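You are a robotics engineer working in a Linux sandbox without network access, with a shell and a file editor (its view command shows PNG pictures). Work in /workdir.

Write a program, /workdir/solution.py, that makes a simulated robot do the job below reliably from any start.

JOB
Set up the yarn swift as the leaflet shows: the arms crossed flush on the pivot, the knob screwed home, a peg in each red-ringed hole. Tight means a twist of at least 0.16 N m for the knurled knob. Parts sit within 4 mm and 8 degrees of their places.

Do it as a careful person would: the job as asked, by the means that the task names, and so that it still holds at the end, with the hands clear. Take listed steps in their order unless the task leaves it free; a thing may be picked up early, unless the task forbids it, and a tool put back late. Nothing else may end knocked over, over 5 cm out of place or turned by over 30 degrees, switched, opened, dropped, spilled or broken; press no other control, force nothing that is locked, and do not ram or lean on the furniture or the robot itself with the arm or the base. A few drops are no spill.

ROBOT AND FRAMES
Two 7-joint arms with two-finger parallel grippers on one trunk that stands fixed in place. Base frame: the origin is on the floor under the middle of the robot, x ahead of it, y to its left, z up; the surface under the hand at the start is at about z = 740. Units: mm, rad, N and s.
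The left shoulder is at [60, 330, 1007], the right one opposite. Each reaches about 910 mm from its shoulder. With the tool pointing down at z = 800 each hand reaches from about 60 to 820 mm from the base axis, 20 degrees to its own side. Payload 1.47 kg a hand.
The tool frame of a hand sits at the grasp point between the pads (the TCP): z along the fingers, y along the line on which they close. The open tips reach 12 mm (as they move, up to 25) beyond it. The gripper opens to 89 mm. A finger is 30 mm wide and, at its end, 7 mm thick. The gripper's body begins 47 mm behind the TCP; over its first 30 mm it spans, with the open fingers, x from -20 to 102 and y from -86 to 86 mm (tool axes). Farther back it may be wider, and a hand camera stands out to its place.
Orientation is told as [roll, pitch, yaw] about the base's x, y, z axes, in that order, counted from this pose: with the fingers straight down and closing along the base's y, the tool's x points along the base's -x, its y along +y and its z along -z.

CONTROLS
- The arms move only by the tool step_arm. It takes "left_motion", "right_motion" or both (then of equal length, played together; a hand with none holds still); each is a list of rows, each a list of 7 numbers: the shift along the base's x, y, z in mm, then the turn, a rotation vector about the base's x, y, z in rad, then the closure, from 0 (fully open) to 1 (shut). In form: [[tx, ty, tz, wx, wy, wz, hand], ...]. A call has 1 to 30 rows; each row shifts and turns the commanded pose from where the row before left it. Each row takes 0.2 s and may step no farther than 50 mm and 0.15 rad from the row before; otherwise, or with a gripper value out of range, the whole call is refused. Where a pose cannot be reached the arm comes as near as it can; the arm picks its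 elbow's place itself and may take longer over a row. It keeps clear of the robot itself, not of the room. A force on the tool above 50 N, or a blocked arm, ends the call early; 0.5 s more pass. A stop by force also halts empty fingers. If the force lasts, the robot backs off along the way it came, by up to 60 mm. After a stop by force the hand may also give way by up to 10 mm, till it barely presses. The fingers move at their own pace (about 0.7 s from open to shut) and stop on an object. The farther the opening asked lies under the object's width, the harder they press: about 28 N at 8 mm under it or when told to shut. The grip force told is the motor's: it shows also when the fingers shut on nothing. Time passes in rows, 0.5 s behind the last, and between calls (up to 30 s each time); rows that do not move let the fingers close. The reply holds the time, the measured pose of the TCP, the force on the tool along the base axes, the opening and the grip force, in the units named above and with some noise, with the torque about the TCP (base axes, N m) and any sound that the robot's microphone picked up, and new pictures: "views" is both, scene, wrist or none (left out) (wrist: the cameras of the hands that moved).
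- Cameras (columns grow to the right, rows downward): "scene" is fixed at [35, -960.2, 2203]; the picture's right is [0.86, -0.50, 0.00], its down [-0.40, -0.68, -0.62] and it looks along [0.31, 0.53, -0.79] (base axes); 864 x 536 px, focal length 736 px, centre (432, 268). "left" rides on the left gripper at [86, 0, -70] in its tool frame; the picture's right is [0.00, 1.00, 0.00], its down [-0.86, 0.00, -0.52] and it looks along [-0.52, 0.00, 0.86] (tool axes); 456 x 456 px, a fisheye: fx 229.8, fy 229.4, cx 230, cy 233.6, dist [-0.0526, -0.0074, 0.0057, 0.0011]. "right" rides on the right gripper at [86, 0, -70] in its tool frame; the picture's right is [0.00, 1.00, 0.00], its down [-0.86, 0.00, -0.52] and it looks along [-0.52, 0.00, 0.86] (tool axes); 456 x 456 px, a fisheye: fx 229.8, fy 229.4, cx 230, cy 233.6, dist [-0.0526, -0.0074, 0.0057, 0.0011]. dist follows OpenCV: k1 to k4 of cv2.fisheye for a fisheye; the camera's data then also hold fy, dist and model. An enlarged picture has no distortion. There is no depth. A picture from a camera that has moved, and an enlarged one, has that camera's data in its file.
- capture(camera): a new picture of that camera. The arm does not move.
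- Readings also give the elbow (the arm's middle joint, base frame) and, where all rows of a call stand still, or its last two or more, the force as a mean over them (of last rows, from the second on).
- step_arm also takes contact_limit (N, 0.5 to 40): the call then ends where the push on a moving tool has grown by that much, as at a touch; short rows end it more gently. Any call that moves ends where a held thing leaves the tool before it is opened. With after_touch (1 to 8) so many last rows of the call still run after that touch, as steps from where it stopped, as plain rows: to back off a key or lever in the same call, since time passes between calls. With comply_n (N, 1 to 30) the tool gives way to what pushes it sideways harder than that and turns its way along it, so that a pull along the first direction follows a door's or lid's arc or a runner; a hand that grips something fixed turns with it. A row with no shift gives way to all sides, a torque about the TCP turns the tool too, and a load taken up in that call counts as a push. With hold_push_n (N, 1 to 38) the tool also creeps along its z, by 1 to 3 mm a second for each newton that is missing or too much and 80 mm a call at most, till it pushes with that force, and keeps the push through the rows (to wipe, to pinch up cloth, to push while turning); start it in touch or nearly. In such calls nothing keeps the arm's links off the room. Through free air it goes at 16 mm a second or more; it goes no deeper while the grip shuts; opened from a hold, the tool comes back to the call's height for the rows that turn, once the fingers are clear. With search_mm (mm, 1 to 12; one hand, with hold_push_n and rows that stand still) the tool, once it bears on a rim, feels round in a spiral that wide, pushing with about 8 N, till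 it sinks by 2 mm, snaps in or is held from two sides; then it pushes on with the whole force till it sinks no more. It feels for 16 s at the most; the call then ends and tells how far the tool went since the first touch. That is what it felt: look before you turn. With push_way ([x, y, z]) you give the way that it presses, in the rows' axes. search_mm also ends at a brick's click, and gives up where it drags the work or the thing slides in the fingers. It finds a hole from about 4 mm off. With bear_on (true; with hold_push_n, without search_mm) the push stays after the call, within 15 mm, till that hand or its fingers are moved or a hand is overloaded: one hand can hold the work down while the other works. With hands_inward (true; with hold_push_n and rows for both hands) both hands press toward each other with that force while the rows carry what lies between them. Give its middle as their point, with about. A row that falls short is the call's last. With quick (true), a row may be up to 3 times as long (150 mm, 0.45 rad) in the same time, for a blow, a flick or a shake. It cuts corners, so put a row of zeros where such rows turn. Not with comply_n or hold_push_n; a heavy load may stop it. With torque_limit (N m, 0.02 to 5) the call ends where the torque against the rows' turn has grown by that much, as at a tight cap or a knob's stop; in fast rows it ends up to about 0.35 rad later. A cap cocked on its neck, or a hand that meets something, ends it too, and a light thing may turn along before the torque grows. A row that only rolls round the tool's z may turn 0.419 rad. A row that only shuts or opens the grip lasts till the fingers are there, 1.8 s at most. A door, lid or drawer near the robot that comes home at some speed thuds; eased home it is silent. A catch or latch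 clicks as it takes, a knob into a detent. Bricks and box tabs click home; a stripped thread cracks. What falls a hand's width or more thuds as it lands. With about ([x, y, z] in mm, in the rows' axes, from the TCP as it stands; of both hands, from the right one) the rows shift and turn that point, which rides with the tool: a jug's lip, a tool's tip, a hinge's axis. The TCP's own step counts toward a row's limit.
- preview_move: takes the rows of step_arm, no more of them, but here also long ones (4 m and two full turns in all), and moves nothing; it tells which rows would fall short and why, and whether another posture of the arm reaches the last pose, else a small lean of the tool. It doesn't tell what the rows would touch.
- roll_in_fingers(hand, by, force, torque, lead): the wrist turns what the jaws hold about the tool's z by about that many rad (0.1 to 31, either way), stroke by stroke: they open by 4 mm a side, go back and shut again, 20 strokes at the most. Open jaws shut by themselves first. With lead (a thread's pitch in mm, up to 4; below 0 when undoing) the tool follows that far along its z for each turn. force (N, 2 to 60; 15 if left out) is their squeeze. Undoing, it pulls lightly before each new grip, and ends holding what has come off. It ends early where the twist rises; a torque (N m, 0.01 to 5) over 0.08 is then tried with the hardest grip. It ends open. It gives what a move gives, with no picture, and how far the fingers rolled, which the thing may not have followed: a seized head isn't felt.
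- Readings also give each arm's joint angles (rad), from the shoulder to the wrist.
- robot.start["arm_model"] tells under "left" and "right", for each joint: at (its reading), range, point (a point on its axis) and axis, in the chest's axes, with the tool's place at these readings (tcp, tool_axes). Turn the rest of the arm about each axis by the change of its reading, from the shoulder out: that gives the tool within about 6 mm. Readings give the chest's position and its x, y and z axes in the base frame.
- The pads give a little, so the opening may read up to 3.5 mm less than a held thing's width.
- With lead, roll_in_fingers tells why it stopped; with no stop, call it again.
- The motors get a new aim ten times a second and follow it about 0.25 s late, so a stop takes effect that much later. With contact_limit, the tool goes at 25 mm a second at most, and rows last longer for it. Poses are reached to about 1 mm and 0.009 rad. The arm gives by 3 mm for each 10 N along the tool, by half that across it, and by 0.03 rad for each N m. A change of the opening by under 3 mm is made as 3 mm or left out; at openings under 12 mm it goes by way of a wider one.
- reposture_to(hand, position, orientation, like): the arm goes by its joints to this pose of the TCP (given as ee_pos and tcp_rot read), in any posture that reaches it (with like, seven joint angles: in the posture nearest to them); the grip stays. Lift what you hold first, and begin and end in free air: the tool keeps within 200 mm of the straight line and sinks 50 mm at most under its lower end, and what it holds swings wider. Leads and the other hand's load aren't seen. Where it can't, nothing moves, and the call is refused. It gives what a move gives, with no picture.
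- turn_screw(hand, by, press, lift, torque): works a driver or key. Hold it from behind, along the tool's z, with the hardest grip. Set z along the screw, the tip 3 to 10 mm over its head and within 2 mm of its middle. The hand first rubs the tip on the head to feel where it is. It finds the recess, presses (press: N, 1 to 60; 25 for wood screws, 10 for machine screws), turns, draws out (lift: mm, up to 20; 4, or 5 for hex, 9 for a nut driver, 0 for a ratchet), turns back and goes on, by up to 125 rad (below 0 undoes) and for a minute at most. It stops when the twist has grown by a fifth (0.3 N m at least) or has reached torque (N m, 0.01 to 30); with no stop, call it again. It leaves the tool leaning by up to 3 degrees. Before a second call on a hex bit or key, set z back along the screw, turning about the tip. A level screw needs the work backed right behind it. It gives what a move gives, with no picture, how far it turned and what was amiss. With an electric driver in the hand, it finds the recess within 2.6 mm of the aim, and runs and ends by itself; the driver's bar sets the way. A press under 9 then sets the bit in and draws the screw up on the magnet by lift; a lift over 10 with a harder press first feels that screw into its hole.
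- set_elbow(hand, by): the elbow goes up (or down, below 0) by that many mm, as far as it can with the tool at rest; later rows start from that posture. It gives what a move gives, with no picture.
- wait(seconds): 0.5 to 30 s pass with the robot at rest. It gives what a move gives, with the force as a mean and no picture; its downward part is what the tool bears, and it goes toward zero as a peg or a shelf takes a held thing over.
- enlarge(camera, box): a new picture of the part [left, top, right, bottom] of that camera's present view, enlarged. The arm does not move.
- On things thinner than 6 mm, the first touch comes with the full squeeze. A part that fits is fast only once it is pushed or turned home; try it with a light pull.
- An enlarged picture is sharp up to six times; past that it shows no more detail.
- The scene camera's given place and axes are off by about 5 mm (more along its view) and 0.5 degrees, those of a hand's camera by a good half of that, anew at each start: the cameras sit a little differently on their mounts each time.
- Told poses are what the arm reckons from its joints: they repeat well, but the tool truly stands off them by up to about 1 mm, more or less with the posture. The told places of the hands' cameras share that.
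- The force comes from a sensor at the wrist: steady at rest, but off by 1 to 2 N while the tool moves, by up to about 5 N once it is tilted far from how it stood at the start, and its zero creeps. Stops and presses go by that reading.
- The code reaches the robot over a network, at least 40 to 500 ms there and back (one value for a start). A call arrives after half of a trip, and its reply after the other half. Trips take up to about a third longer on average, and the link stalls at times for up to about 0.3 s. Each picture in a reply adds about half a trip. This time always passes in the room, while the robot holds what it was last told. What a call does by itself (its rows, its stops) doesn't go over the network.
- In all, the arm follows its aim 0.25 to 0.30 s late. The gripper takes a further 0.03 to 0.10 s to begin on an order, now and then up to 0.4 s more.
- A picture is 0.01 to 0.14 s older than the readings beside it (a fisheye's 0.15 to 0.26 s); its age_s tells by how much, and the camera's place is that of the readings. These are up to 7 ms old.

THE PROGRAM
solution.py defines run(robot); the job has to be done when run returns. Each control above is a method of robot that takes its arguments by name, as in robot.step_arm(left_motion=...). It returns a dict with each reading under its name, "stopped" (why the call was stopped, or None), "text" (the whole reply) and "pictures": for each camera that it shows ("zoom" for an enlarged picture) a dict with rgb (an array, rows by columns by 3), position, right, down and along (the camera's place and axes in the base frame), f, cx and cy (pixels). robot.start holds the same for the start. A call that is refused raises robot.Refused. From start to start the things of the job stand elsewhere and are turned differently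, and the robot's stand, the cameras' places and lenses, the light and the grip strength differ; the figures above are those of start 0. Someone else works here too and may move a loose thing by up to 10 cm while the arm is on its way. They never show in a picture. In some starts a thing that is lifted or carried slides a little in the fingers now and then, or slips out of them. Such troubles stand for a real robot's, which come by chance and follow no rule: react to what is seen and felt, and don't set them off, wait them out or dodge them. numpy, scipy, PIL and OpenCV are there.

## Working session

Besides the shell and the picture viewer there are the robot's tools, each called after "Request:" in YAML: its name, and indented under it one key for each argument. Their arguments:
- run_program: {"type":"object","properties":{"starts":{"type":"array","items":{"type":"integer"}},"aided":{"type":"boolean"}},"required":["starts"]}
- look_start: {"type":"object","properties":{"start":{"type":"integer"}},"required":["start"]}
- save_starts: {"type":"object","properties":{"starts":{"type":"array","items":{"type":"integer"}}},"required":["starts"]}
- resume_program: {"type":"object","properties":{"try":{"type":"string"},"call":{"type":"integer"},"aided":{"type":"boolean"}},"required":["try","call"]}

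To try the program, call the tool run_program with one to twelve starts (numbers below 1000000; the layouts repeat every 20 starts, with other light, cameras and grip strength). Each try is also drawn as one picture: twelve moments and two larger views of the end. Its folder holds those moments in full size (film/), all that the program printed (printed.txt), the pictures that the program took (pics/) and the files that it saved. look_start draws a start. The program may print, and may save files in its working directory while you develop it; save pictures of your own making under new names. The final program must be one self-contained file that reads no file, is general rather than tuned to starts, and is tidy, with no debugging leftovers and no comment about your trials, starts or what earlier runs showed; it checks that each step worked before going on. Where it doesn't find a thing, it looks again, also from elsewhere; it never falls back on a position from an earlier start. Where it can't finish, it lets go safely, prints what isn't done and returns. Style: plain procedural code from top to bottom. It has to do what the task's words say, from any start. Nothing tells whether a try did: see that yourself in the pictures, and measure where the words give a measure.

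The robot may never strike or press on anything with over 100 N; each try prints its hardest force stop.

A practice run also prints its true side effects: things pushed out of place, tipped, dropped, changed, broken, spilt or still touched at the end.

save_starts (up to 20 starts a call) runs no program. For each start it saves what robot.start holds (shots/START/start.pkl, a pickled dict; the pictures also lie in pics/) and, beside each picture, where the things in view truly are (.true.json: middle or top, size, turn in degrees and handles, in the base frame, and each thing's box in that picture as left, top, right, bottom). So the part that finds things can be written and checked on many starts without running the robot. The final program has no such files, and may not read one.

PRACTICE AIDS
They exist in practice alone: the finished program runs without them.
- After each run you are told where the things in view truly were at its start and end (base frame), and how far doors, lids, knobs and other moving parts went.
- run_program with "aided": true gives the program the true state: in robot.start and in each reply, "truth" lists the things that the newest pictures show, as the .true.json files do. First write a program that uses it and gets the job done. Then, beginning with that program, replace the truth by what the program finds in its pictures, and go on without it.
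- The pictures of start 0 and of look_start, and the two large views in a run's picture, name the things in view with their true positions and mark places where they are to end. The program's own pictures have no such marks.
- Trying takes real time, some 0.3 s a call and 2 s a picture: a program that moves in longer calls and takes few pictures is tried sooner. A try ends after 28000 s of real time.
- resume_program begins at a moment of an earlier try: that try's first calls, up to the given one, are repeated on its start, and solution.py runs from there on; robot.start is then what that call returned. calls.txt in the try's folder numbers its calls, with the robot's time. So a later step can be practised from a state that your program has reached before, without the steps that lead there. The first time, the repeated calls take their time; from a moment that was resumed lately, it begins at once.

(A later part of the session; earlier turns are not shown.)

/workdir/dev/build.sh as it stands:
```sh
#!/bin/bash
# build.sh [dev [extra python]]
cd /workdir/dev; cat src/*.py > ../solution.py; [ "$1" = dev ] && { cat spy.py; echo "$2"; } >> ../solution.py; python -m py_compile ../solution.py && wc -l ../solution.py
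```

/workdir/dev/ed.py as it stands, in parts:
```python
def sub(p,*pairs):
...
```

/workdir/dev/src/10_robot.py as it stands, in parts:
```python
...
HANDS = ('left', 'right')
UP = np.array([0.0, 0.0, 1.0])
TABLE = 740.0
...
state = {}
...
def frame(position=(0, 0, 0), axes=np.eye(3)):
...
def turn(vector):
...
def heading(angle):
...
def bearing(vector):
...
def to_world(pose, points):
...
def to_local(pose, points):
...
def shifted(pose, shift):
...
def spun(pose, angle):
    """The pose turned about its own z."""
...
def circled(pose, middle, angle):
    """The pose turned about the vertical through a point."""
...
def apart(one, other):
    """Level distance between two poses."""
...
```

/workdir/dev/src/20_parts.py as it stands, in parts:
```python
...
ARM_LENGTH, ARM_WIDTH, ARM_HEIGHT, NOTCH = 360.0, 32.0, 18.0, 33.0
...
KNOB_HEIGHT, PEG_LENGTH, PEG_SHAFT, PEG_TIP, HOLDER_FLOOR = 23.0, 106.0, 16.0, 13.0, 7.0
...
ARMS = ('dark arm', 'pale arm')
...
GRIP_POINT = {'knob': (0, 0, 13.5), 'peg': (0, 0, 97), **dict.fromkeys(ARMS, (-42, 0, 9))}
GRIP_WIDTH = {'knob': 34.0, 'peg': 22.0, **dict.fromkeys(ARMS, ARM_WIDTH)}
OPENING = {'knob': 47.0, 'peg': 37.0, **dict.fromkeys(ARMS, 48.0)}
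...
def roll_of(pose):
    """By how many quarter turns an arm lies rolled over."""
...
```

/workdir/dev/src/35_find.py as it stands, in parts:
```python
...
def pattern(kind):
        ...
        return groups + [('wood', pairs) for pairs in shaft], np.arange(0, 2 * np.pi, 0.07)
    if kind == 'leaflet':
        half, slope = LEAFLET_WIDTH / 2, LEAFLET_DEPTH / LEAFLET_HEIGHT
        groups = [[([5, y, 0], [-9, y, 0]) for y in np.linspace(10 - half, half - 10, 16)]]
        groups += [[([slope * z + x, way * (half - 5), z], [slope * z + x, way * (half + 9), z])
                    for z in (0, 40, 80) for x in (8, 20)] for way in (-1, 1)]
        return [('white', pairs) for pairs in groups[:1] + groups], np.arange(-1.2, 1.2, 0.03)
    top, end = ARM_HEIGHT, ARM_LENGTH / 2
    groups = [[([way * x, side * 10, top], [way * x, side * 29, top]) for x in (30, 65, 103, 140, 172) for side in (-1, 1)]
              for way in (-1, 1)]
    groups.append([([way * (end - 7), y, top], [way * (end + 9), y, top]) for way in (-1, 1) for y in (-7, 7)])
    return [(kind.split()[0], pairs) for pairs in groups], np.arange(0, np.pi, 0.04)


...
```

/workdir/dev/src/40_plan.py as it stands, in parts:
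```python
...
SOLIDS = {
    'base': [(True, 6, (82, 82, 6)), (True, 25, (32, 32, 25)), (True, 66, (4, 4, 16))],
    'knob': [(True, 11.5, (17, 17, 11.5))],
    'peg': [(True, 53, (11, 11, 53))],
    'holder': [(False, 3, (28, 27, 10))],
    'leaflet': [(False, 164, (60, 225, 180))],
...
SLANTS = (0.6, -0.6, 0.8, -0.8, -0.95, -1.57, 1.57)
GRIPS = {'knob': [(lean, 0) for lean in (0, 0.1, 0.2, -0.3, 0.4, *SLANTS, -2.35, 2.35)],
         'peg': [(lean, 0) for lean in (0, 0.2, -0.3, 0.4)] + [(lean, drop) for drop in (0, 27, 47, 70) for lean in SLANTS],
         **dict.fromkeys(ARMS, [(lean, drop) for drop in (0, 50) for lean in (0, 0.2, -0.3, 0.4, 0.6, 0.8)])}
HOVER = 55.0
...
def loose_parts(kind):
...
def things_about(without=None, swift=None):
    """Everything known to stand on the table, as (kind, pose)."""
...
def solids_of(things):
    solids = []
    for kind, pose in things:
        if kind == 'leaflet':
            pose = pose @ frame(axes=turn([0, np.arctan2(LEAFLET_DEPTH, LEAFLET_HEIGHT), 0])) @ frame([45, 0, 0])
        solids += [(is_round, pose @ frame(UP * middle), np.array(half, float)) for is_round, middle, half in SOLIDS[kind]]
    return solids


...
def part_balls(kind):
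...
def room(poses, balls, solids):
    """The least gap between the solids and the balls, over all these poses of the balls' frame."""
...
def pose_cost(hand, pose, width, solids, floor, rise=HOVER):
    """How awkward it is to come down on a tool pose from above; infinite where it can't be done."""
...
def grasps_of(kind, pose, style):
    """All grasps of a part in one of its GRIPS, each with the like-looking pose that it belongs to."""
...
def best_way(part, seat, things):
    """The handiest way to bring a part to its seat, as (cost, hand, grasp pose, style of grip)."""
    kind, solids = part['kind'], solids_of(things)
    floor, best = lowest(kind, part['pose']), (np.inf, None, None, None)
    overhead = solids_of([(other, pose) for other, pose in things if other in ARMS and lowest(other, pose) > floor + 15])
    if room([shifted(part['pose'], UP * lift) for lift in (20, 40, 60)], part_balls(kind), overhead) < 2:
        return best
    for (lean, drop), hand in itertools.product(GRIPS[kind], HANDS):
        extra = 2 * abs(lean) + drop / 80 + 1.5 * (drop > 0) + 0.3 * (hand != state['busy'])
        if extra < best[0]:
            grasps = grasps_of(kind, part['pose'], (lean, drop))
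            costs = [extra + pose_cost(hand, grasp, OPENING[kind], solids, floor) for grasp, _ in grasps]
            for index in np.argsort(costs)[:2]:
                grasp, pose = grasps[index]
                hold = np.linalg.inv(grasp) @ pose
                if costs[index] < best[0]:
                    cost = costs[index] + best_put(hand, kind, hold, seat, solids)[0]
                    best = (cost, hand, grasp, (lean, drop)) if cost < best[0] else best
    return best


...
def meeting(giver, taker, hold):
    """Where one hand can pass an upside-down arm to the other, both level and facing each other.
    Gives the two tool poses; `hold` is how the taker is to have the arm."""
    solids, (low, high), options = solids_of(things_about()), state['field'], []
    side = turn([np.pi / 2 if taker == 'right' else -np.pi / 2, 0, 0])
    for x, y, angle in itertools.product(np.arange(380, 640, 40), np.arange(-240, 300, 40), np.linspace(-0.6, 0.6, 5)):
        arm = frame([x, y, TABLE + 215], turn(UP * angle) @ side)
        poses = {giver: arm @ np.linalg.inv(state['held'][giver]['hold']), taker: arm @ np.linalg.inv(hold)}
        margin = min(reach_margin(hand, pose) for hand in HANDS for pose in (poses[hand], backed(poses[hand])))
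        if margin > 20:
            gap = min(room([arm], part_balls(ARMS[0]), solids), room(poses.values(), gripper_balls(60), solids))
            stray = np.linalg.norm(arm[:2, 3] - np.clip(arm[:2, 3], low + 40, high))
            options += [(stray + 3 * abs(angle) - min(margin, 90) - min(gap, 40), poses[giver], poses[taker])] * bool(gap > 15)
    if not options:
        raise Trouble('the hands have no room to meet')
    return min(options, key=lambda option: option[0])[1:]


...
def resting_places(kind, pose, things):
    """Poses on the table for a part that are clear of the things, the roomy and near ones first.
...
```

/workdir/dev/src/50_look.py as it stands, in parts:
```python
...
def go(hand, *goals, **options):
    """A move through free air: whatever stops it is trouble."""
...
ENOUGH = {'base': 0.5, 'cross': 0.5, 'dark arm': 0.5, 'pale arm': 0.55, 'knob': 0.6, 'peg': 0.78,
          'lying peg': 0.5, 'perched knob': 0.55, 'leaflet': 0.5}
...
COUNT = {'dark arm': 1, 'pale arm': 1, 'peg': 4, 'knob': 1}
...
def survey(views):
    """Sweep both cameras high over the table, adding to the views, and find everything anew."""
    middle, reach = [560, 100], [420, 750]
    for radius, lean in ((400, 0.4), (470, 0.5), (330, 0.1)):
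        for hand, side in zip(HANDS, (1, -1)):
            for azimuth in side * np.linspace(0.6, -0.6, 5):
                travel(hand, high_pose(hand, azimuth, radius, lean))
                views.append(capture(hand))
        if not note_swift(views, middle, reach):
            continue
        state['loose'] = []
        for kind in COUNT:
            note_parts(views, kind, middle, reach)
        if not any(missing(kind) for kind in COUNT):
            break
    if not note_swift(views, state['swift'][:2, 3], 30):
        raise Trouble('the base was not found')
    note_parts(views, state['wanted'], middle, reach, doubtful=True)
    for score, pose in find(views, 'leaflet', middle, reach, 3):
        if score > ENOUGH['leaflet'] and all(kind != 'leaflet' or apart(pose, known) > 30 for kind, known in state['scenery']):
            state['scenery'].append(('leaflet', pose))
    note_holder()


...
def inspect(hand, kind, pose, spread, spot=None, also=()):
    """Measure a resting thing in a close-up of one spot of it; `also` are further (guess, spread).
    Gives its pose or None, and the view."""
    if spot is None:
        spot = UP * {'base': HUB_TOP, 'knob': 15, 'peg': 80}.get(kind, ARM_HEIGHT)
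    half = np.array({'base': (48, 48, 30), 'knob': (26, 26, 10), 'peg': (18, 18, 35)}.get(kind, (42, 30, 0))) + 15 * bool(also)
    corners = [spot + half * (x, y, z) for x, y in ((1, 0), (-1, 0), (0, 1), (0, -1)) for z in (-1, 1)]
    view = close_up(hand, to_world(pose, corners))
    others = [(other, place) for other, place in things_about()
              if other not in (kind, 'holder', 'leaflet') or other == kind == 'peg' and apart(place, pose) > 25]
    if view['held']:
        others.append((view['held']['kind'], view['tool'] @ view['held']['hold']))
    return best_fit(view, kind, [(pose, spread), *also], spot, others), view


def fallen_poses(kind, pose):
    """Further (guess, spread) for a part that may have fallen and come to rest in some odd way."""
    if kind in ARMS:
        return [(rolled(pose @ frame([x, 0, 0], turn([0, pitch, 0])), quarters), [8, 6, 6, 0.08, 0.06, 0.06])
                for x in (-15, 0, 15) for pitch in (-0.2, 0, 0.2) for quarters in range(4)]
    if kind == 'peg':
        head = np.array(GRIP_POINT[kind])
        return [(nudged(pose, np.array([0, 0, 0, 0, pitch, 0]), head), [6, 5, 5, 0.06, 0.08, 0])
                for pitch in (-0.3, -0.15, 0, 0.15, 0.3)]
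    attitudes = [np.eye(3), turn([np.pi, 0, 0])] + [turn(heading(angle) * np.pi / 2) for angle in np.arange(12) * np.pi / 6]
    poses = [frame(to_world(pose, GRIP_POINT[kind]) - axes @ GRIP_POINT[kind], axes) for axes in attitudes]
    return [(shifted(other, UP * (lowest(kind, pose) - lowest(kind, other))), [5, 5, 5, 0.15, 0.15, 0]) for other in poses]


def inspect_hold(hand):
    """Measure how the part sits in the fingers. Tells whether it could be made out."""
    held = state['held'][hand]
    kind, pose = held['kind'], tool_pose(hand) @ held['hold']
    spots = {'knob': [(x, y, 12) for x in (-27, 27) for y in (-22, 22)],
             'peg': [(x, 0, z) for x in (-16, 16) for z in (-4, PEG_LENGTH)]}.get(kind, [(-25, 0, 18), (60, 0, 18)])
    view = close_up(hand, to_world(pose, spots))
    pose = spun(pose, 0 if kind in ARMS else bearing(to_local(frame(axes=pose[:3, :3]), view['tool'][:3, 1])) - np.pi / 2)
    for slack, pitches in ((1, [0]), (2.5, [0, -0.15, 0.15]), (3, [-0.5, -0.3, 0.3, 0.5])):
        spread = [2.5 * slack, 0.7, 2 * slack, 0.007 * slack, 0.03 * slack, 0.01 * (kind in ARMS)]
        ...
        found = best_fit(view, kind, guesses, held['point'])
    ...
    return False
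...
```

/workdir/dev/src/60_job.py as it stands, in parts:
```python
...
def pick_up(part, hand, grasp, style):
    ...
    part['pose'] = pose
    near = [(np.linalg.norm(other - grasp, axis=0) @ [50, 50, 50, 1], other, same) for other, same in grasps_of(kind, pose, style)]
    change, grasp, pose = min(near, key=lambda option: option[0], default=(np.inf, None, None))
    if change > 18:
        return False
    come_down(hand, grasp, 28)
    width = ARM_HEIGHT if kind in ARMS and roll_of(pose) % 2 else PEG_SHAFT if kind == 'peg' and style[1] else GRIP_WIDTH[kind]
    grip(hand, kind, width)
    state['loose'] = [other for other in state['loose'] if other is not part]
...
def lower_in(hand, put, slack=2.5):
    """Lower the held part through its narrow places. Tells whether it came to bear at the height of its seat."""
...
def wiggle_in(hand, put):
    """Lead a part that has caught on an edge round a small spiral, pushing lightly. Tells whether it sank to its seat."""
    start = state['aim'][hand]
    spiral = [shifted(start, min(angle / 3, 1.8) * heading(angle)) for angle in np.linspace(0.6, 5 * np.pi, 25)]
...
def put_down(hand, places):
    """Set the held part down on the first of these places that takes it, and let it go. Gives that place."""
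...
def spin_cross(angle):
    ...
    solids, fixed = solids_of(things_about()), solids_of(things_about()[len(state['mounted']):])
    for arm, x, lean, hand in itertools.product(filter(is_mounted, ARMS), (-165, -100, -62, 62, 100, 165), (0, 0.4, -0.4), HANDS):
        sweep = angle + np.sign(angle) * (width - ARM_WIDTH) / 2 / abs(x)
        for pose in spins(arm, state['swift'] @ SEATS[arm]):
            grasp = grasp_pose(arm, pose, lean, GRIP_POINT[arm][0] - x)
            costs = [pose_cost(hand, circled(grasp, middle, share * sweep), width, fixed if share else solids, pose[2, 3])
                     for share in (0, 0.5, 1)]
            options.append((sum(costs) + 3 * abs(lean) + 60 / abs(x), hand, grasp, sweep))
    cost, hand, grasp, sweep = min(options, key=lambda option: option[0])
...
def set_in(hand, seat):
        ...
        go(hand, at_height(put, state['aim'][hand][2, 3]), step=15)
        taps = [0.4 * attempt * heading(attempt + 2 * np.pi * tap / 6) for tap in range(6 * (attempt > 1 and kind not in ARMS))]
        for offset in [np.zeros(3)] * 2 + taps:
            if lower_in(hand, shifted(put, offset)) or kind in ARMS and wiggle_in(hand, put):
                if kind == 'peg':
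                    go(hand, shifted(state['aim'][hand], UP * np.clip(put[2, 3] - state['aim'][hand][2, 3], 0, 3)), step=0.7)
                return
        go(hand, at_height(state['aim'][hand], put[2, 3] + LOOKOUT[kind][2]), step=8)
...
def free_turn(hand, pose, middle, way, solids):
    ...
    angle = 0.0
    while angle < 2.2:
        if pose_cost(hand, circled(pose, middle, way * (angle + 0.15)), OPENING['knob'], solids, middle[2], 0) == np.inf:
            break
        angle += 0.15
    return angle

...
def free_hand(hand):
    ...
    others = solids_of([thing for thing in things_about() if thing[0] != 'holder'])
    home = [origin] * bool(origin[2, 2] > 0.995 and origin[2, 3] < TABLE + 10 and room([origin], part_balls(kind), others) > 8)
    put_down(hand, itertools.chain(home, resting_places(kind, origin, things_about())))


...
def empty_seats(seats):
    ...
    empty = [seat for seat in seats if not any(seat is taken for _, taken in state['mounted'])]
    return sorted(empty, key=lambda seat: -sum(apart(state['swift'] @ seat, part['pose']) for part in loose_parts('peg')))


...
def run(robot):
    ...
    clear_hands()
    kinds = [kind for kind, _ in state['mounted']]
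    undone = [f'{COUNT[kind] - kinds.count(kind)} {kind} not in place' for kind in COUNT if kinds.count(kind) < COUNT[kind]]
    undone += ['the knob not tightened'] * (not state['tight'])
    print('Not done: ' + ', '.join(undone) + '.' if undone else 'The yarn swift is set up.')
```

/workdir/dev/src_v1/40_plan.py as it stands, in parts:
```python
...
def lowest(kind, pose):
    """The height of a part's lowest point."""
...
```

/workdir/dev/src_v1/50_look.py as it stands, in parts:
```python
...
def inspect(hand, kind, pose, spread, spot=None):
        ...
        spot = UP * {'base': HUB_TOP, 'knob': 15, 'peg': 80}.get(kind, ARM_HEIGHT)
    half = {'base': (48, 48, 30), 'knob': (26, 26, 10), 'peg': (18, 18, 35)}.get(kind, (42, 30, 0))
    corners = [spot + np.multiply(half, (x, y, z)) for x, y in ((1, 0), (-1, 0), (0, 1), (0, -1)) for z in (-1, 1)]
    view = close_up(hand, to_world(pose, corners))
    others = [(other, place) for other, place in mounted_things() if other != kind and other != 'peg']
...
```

View /workdir/dev/m.png

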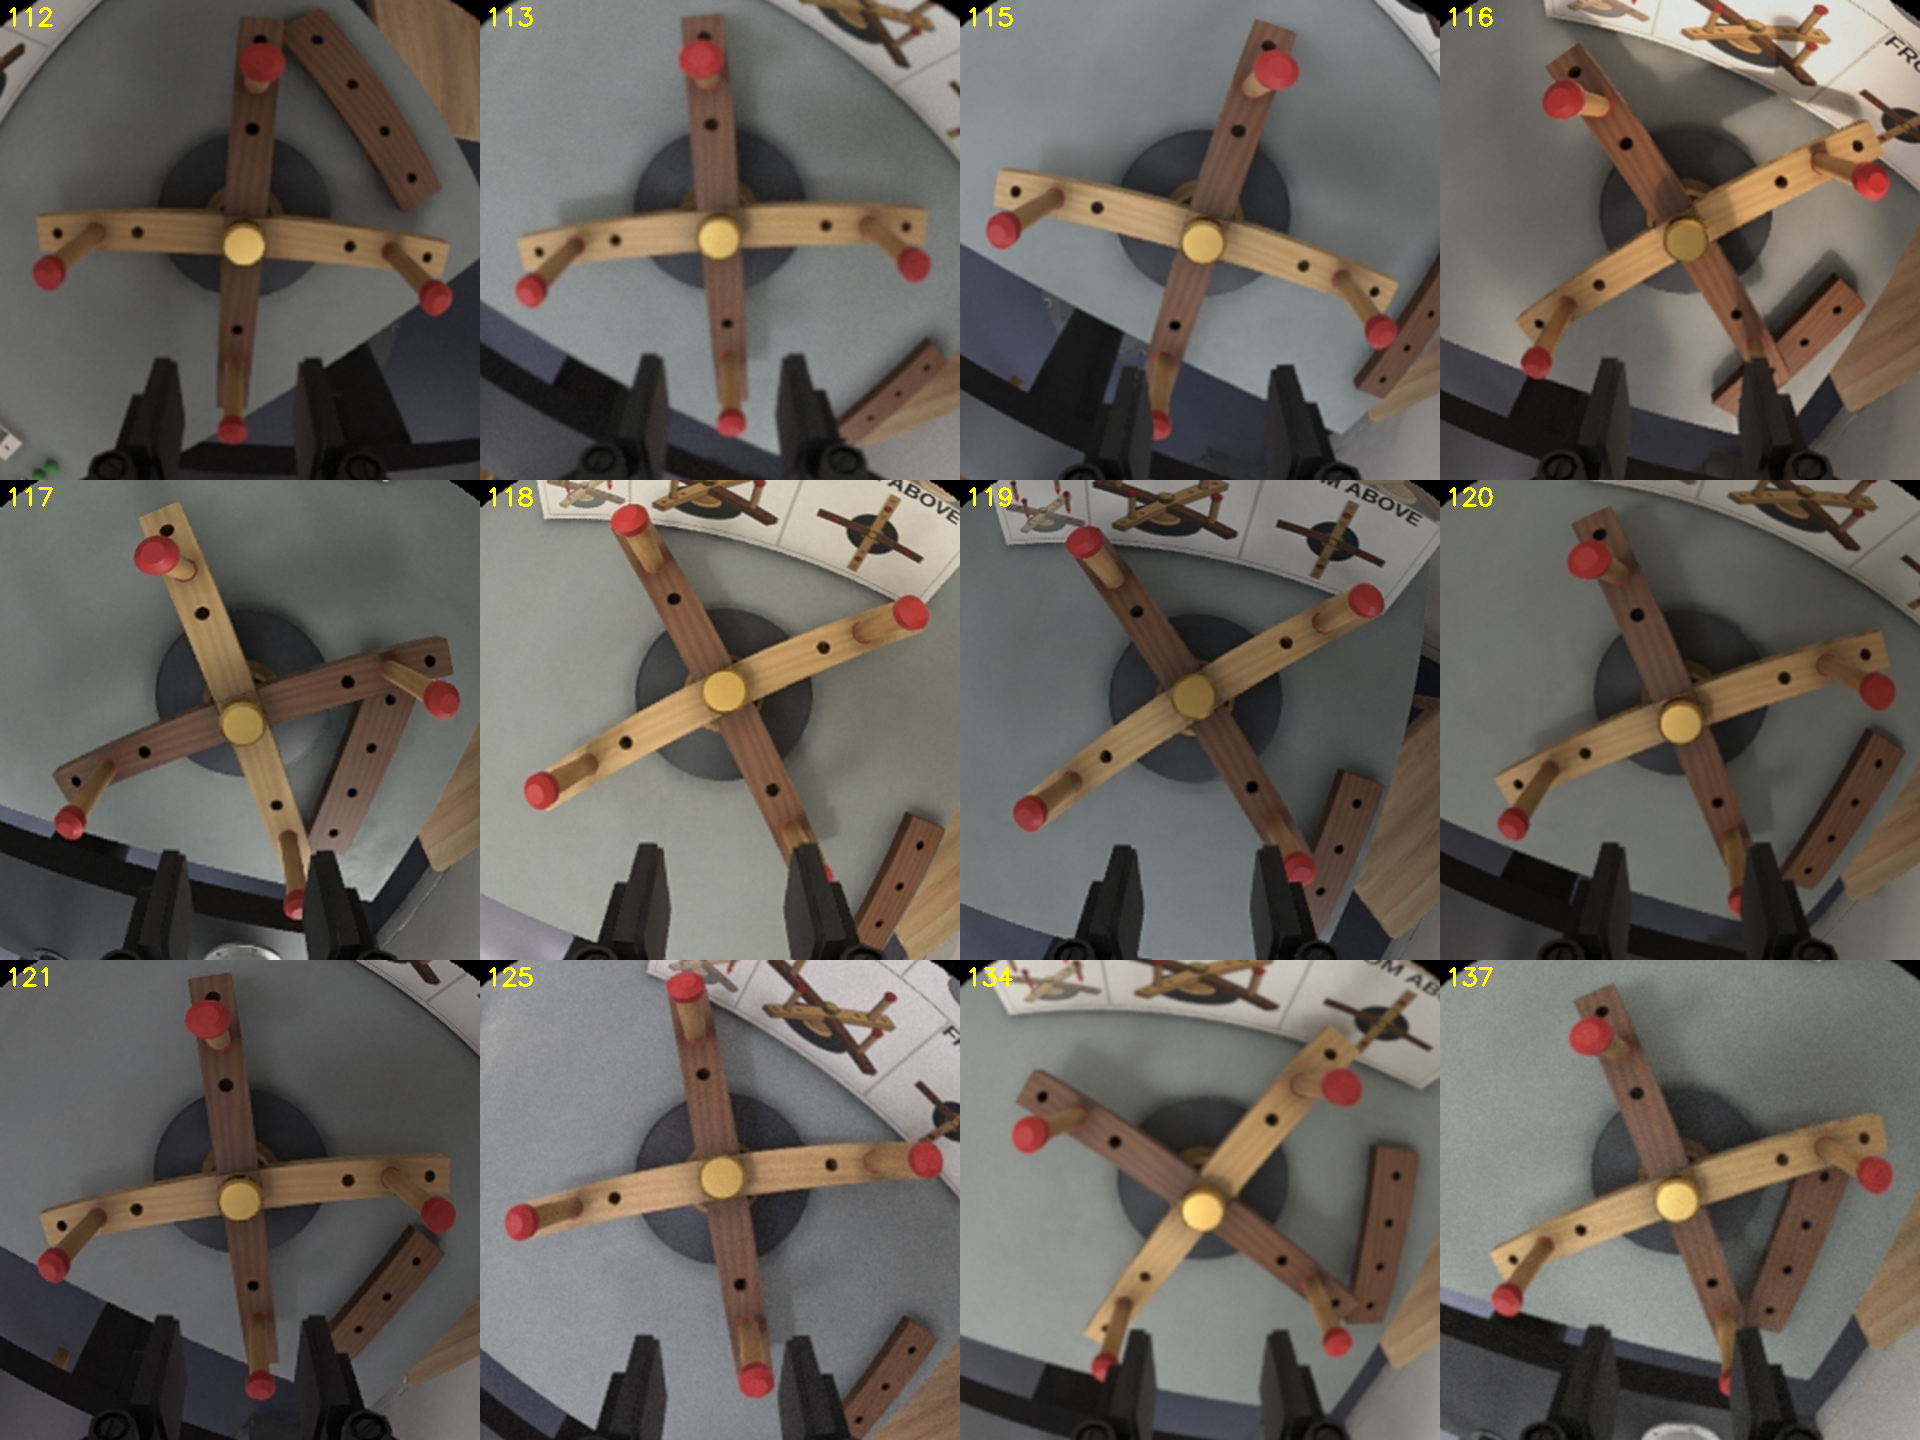

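```bash
cd /workdir/dev; cp -r src src_v2; awk 'length>120 {print FILENAME":"FNR": "length}' src/*.py; awk 'length>110' src/*.py | wc -l; cat ed.py; python -m pyflakes src/*.py 2>&1 | head -3; cat spy.py
```

```text
src/35_find.py:96: 123
src/40_plan.py:19: 124
src/40_plan.py:50: 123
src/40_plan.py:136: 121
src/40_plan.py:241: 127
src/50_look.py:152: 127
src/50_look.py:189: 127
src/50_look.py:208: 124
src/50_look.py:210: 123
src/50_look.py:220: 122
src/60_job.py:43: 131
src/60_job.py:48: 127
src/60_job.py:72: 122
src/60_job.py:146: 130
src/60_job.py:150: 122
src/60_job.py:238: 128
src/60_job.py:242: 125
src/60_job.py:287: 121
src/60_job.py:375: 127
src/60_job.py:443: 122
src/60_job.py:491: 124
61
def sub(p,*pairs):
    p='/workdir/dev/src/'+p; s=open(p).read()
    for a,b in zip(pairs[::2],pairs[1::2]):
        assert s.count(a)==1,(p,a,s.count(a)); s=s.replace(a,b)
    open(p,'w').write(s)
python3.13: No module named pyflakes


# ---- development only
import pickle, traceback
_LOG = {'fits': [], 'finds': [], 'lines': []}
def _say(*a, show=False):
    line = f"{state['reading'].get('clock', 0):.0f}s " + ' '.join(str(np.round(x, 2).tolist()) if isinstance(x, (np.ndarray, float, np.floating)) else str(x) for x in a)
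    _LOG['lines'].append(line)
    if show: print(line)
def _slim(v):
    v = {k: x for k, x in v.items() if k != 'colours'}; v['rgb'] = v['rgb'].astype(np.uint8); v['held'] = v['held'] and dict(v['held']); return v
def _wrap(name, after):
    f = globals()[name]
    def g(*a, **k):
        try:
            r = f(*a, **k)
        except Trouble as t:
            if not getattr(t, 'said', 0): _say('TROUBLE in', name, t, state['busy'] and tool_pose(state['busy'])[:3, 3]); t.said = 1
            raise
        after(r, *a, **k); return r
    globals()[name] = g
def _fit(r, view, kind, guess, spread, pivot=(0, 0, 0), others=()):
    _LOG['fits'].append(dict(view=_slim(view), kind=kind, guess=guess, spread=spread, pivot=pivot, others=others, pose=r[0], share=r[1], rings=dict(state['rings']), truth=_TR[-1]))
    _say(' fit', len(_LOG['fits']) - 1, kind, 'held' if view['held'] and view['held']['kind'] == kind else '', r[1], 'd', to_local(guess, to_world(r[0], pivot)) - pivot, np.degrees(turn_vector(guess[:3, :3].T @ r[0][:3, :3])), 'at', r[0][:3, 3])
_wrap('fit', _fit)
_wrap('capture', lambda r, h: _LOG['finds'].append(dict(_slim(r), truth=_TR[-1], clock=state['reading'].get('clock'))))
_wrap('find', lambda r, v, k, *a, **kw: _say(' find', k, int(r[0][1][2, 3] - TABLE), 'views to', len(_LOG['finds']), [(round(s, 2), int(p[0, 3]), int(p[1, 3])) for s, p in r[:2]]))
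_wrap('calibrate_on', lambda r, h, k, p: _say('calibrate', h, k, h in state['calibrated'], state['camera error'][h][:3, 3]))
_wrap('roomiest_cross', lambda r: _say('cross', np.degrees(bearing(r[:3, 0]))))
_wrap('spin_cross', lambda r, a: _say('spun', a, 'now', np.degrees(bearing(state['swift'][:3, 0])), show=True))
_wrap('relay', lambda r, k, s: _say('relayed', k, r, show=r))
_wrap('examine', lambda r, p: _say('examined', p['kind'], not p['fallen'], p['pose'][:3, 3], 'up', p['pose'][2, :3]))
_wrap('survey', lambda r, v: _say('survey', len(v), state['swift'][:2, 3], [(p['kind'], p['fallen'], *np.round(p['pose'][:3, 3]).astype(int).tolist()) for p in state['loose']]))
_wrap('knob_twist', lambda r, h, m: _say(' twist', r))
_wrap('pick_up', lambda r, p, h, g, l: _say('pick', r, p['kind'], h, 'lean', l, 'w', read(h, 'width'), 'F', read(h, 'gripper_force'), 'twist', wrist_twist(h)))
_wrap('steer', lambda r, h, g, point=(0, 0, 0), **k: _say(' steer', to_world(tool_pose(h), point) - to_world(g, point)))
_wrap('lower_in', lambda r, h, put, *a: _say(' lower', r, 'at', tool_pose(h)[:3, 3] - put[:3, 3], 'F', read(h, 'wrist_force')))
_wrap('wiggle_in', lambda r, h, put: _say(' wiggle', r, 'at', tool_pose(h)[:3, 3] - put[:3, 3], 'F', read(h, 'wrist_force')))
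_wrap('play', lambda r, h, p, **k: r and _say(' stop', h, r[:70], tool_pose(h)[:3, 3]))
_wrap('sits_right', lambda r, h, k, s, **kw: _say('sits', k, r))
for _n in ('go', 'travel', 'sight_seat', 'set_in', 'mount', 'screw_home', 'recover', 'ring_seats', 'get_ready'): _wrap(_n, lambda r, *a, **k: None)
_TR = [None]
_run = run
_DONE, _STOP, _BEFORE = [], None, None
class _Proxy:
    def __init__(s, r): s._r = r; s.start = r.start
    def __getattr__(s, n): return getattr(s._r, n)
class _Enough(Exception): pass
_connect, _mount, _screw, _ready = connect, mount, screw_home, get_ready
def connect(robot):
    _connect(robot); state['mounted'] += [(k, SEATS[k]) for k in _DONE if k in SEATS]; state['disturbed'] = robot.start['clock'] > 1
def get_ready():
    _ready()
    if _BEFORE: _BEFORE()
def mount(kind, seat):
    if kind not in _DONE: _mount(kind, seat)
    if kind == _STOP: raise _Enough()
def screw_home():
    if 'tight' not in _DONE: _screw()
_wrap('hand_over', lambda r, g: _say('handed over', g, show=True))
_wrap('meeting', lambda r, *a: _say('meeting', r[0][:3, 3], r[1][:3, 3]))
_wrap('grip', lambda r, h, k, w: k != 'knob' and _say(' grip', h, read(h, 'width'), read(h, 'wrist_force'), read(h, 'joint angles')))
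def run(robot):
    robot = _Proxy(robot)
    if 'left' not in robot.start['pictures'] or 'right' not in robot.start['pictures']:
        robot.start = dict(robot.start, pictures={h: robot.capture(camera=h)['pictures'][h] for h in HANDS}, arm_model={h: {'point': [0, [60, y, 0]]} for h, y in zip(HANDS, (330, -330))})
        robot.start.setdefault('chest position', [0, 0, 1007]); robot.start.setdefault('chest axes', np.eye(3))
    for n in ('capture', 'enlarge'):
        def w(f=getattr(robot, n), **k):
            r = f(**k); _TR.append(r.get('truth')); return r
        setattr(robot, n, w)
    try:
        _run(robot)
    except _Enough:
        pass
    except Exception:
        _say(traceback.format_exc()[-300:], show=True); _say(traceback.format_exc()[-1500:])
    pickle.dump(_LOG, open('log.pkl', 'wb')); open('log.txt', 'w').write('\n'.join(_LOG['lines']) + '\n')
```

```bash
cd /workdir/dev; cat > /tmp/e.py <<'EOF'
import sys; sys.path.insert(0,'/workdir/dev')
from ed import sub
sub('35_find.py',
"""    groups = [[([way * x, side * 10, top], [way * x, side * 29, top]) for x in (30, 65, 103, 140, 172) for side in (-1, 1)]
              for way in (-1, 1)]
""",
"""    groups = [[([way * x, side * 10, top], [way * x, side * 29, top])
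               for x in (30, 65, 103, 140, 172) for side in (-1, 1)] for way in (-1, 1)]
""")
sub('40_plan.py',
"""         'peg': [(lean, 0) for lean in (0, 0.2, -0.3, 0.4)] + [(lean, drop) for drop in (0, 27, 47, 70) for lean in SLANTS],
""",
"""         'peg': ([(lean, 0) for lean in (0, 0.2, -0.3, 0.4)]
                 + [(lean, drop) for drop in (0, 27, 47, 70) for lean in SLANTS]),
""",
"""        solids += [(is_round, pose @ frame(UP * middle), np.array(half, float)) for is_round, middle, half in SOLIDS[kind]]
""",
"""        for is_round, middle, half in SOLIDS[kind]:
            solids.append((is_round, pose @ frame(UP * middle), np.array(half, float)))
""",
"""    overhead = solids_of([(other, pose) for other, pose in things if other in ARMS and lowest(other, pose) > floor + 15])
    if room([shifted(part['pose'], UP * lift) for lift in (20, 40, 60)], part_balls(kind), overhead) < 2:
""",
"""    overhead = [(other, pose) for other, pose in things if other in ARMS and lowest(other, pose) > floor + 15]
    if room([shifted(part['pose'], UP * lift) for lift in (20, 40, 60)], part_balls(kind), solids_of(overhead)) < 2:
""",
"""            options += [(stray + 3 * abs(angle) - min(margin, 90) - min(gap, 40), poses[giver], poses[taker])] * bool(gap > 15)
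""",
"""            if gap > 15:
                options.append((stray + 3 * abs(angle) - min(margin, 90) - min(gap, 40), poses[giver], poses[taker]))
""")
sub('50_look.py',
"""        if score > ENOUGH['leaflet'] and all(kind != 'leaflet' or apart(pose, known) > 30 for kind, known in state['scenery']):
""",
"""        is_new = all(kind != 'leaflet' or apart(pose, known) > 30 for kind, known in state['scenery'])
        if is_new and score > ENOUGH['leaflet']:
""",
"""    half = np.array({'base': (48, 48, 30), 'knob': (26, 26, 10), 'peg': (18, 18, 35)}.get(kind, (42, 30, 0))) + 15 * bool(also)
""",
"""    half = {'base': (48, 48, 30), 'knob': (26, 26, 10), 'peg': (18, 18, 35)}.get(kind, (42, 30, 0))
    half = np.array(half) + (15 if also else 0)
""",
"""    attitudes = [np.eye(3), turn([np.pi, 0, 0])] + [turn(heading(angle) * np.pi / 2) for angle in np.arange(12) * np.pi / 6]
    poses = [frame(to_world(pose, GRIP_POINT[kind]) - axes @ GRIP_POINT[kind], axes) for axes in attitudes]
    return [(shifted(other, UP * (lowest(kind, pose) - lowest(kind, other))), [5, 5, 5, 0.15, 0.15, 0]) for other in poses]
""",
"""    on_its_side = [turn(heading(angle) * np.pi / 2) for angle in np.arange(12) * np.pi / 6]
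    poses = [frame(to_world(pose, GRIP_POINT[kind]) - axes @ GRIP_POINT[kind], axes)
             for axes in [np.eye(3), turn([np.pi, 0, 0]), *on_its_side]]
    return [(shifted(other, UP * (lowest(kind, pose) - lowest(kind, other))), [5, 5, 5, 0.15, 0.15, 0])
            for other in poses]
""",
"""    pose = spun(pose, 0 if kind in ARMS else bearing(to_local(frame(axes=pose[:3, :3]), view['tool'][:3, 1])) - np.pi / 2)
""",
"""    if kind not in ARMS:
        pose = spun(pose, bearing(view['tool'][:3, 1] @ pose[:3, :3]) - np.pi / 2)
""")
sub('60_job.py',
"""    near = [(np.linalg.norm(other - grasp, axis=0) @ [50, 50, 50, 1], other, same) for other, same in grasps_of(kind, pose, style)]
""",
"""    near = [(np.linalg.norm(other - grasp, axis=0) @ [50, 50, 50, 1], other, same)
            for other, same in grasps_of(kind, pose, style)]
""",
"""    width = ARM_HEIGHT if kind in ARMS and roll_of(pose) % 2 else PEG_SHAFT if kind == 'peg' and style[1] else GRIP_WIDTH[kind]
""",
"""    width = GRIP_WIDTH[kind]
    if kind in ARMS and roll_of(pose) % 2:
        width = ARM_HEIGHT
    elif kind == 'peg' and style[1]:
        width = PEG_SHAFT
""",
'''    """Lead a part that has caught on an edge round a small spiral, pushing lightly. Tells whether it sank to its seat."""
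''',
'''    """Lead a part that has caught on an edge round a small spiral, pushing lightly. Tells whether it sank home."""
''',
"""    for arm, x, lean, hand in itertools.product(filter(is_mounted, ARMS), (-165, -100, -62, 62, 100, 165), (0, 0.4, -0.4), HANDS):
""",
"""    spots = itertools.product(filter(is_mounted, ARMS), (-165, -100, -62, 62, 100, 165))
    for (arm, x), lean, hand in itertools.product(spots, (0, 0.4, -0.4), HANDS):
""",
"""            costs = [pose_cost(hand, circled(grasp, middle, share * sweep), width, fixed if share else solids, pose[2, 3])
                     for share in (0, 0.5, 1)]
""",
"""            costs = [pose_cost(hand, circled(grasp, middle, share * sweep), width, around, pose[2, 3])
                     for share, around in ((0, solids), (0.5, fixed), (1, fixed))]
""",
"""        taps = [0.4 * attempt * heading(attempt + 2 * np.pi * tap / 6) for tap in range(6 * (attempt > 1 and kind not in ARMS))]
        for offset in [np.zeros(3)] * 2 + taps:
            if lower_in(hand, shifted(put, offset)) or kind in ARMS and wiggle_in(hand, put):
                if kind == 'peg':
                    go(hand, shifted(state['aim'][hand], UP * np.clip(put[2, 3] - state['aim'][hand][2, 3], 0, 3)), step=0.7)
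""",
"""        offsets = [np.zeros(3)] * 2
        if attempt > 1 and kind not in ARMS:
            offsets += [0.4 * attempt * heading(attempt + tap * np.pi / 3) for tap in range(6)]
        for offset in offsets:
            if lower_in(hand, shifted(put, offset)) or kind in ARMS and wiggle_in(hand, put):
                if kind == 'peg':
                    aim = state['aim'][hand]
                    go(hand, shifted(aim, UP * np.clip(put[2, 3] - aim[2, 3], 0, 3)), step=0.7)
""",
"""    while angle < 2.2:
        if pose_cost(hand, circled(pose, middle, way * (angle + 0.15)), OPENING['knob'], solids, middle[2], 0) == np.inf:
            break
""",
"""    while angle < 2.2:
        farther = circled(pose, middle, way * (angle + 0.15))
        if not np.isfinite(pose_cost(hand, farther, OPENING['knob'], solids, middle[2], 0)):
            break
""",
"""    home = [origin] * bool(origin[2, 2] > 0.995 and origin[2, 3] < TABLE + 10 and room([origin], part_balls(kind), others) > 8)
    put_down(hand, itertools.chain(home, resting_places(kind, origin, things_about())))
""",
"""    places = resting_places(kind, origin, things_about())
    if origin[2, 2] > 0.995 and origin[2, 3] < TABLE + 10 and room([origin], part_balls(kind), others) > 8:
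        places = itertools.chain([origin], places)
    put_down(hand, places)
""",
"""    return sorted(empty, key=lambda seat: -sum(apart(state['swift'] @ seat, part['pose']) for part in loose_parts('peg')))
""",
"""    pegs = [part['pose'] for part in loose_parts('peg')]
    return sorted(empty, key=lambda seat: -sum(apart(state['swift'] @ seat, peg) for peg in pegs))
""",
"""    kinds = [kind for kind, _ in state['mounted']]
    undone = [f'{COUNT[kind] - kinds.count(kind)} {kind} not in place' for kind in COUNT if kinds.count(kind) < COUNT[kind]]
    undone += ['the knob not tightened'] * (not state['tight'])
""",
"""    kinds = [kind for kind, _ in state['mounted']]
    undone = [f'{count - kinds.count(kind)} {kind} not in place'
              for kind, count in COUNT.items() if kinds.count(kind) < count]
    if not state['tight']:
        undone.append('the knob not tightened')
""")
EOF
python /tmp/e.py; awk 'length>120 {print FILENAME":"FNR": "length}' src/*.py; ./build.sh; export OMP_NUM_THREADS=1; (time python mock.py none 0 9 | tail -12) & (python mock.py none 10 19 | tail -12); wait
```

```text
1750 ../solution.py
..................
real	0m53.836s
user	0m52.530s
sys	0m0.223s
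```

```bash
cd /workdir/dev; ./build.sh dev
```

```text
1829 ../solution.py
```

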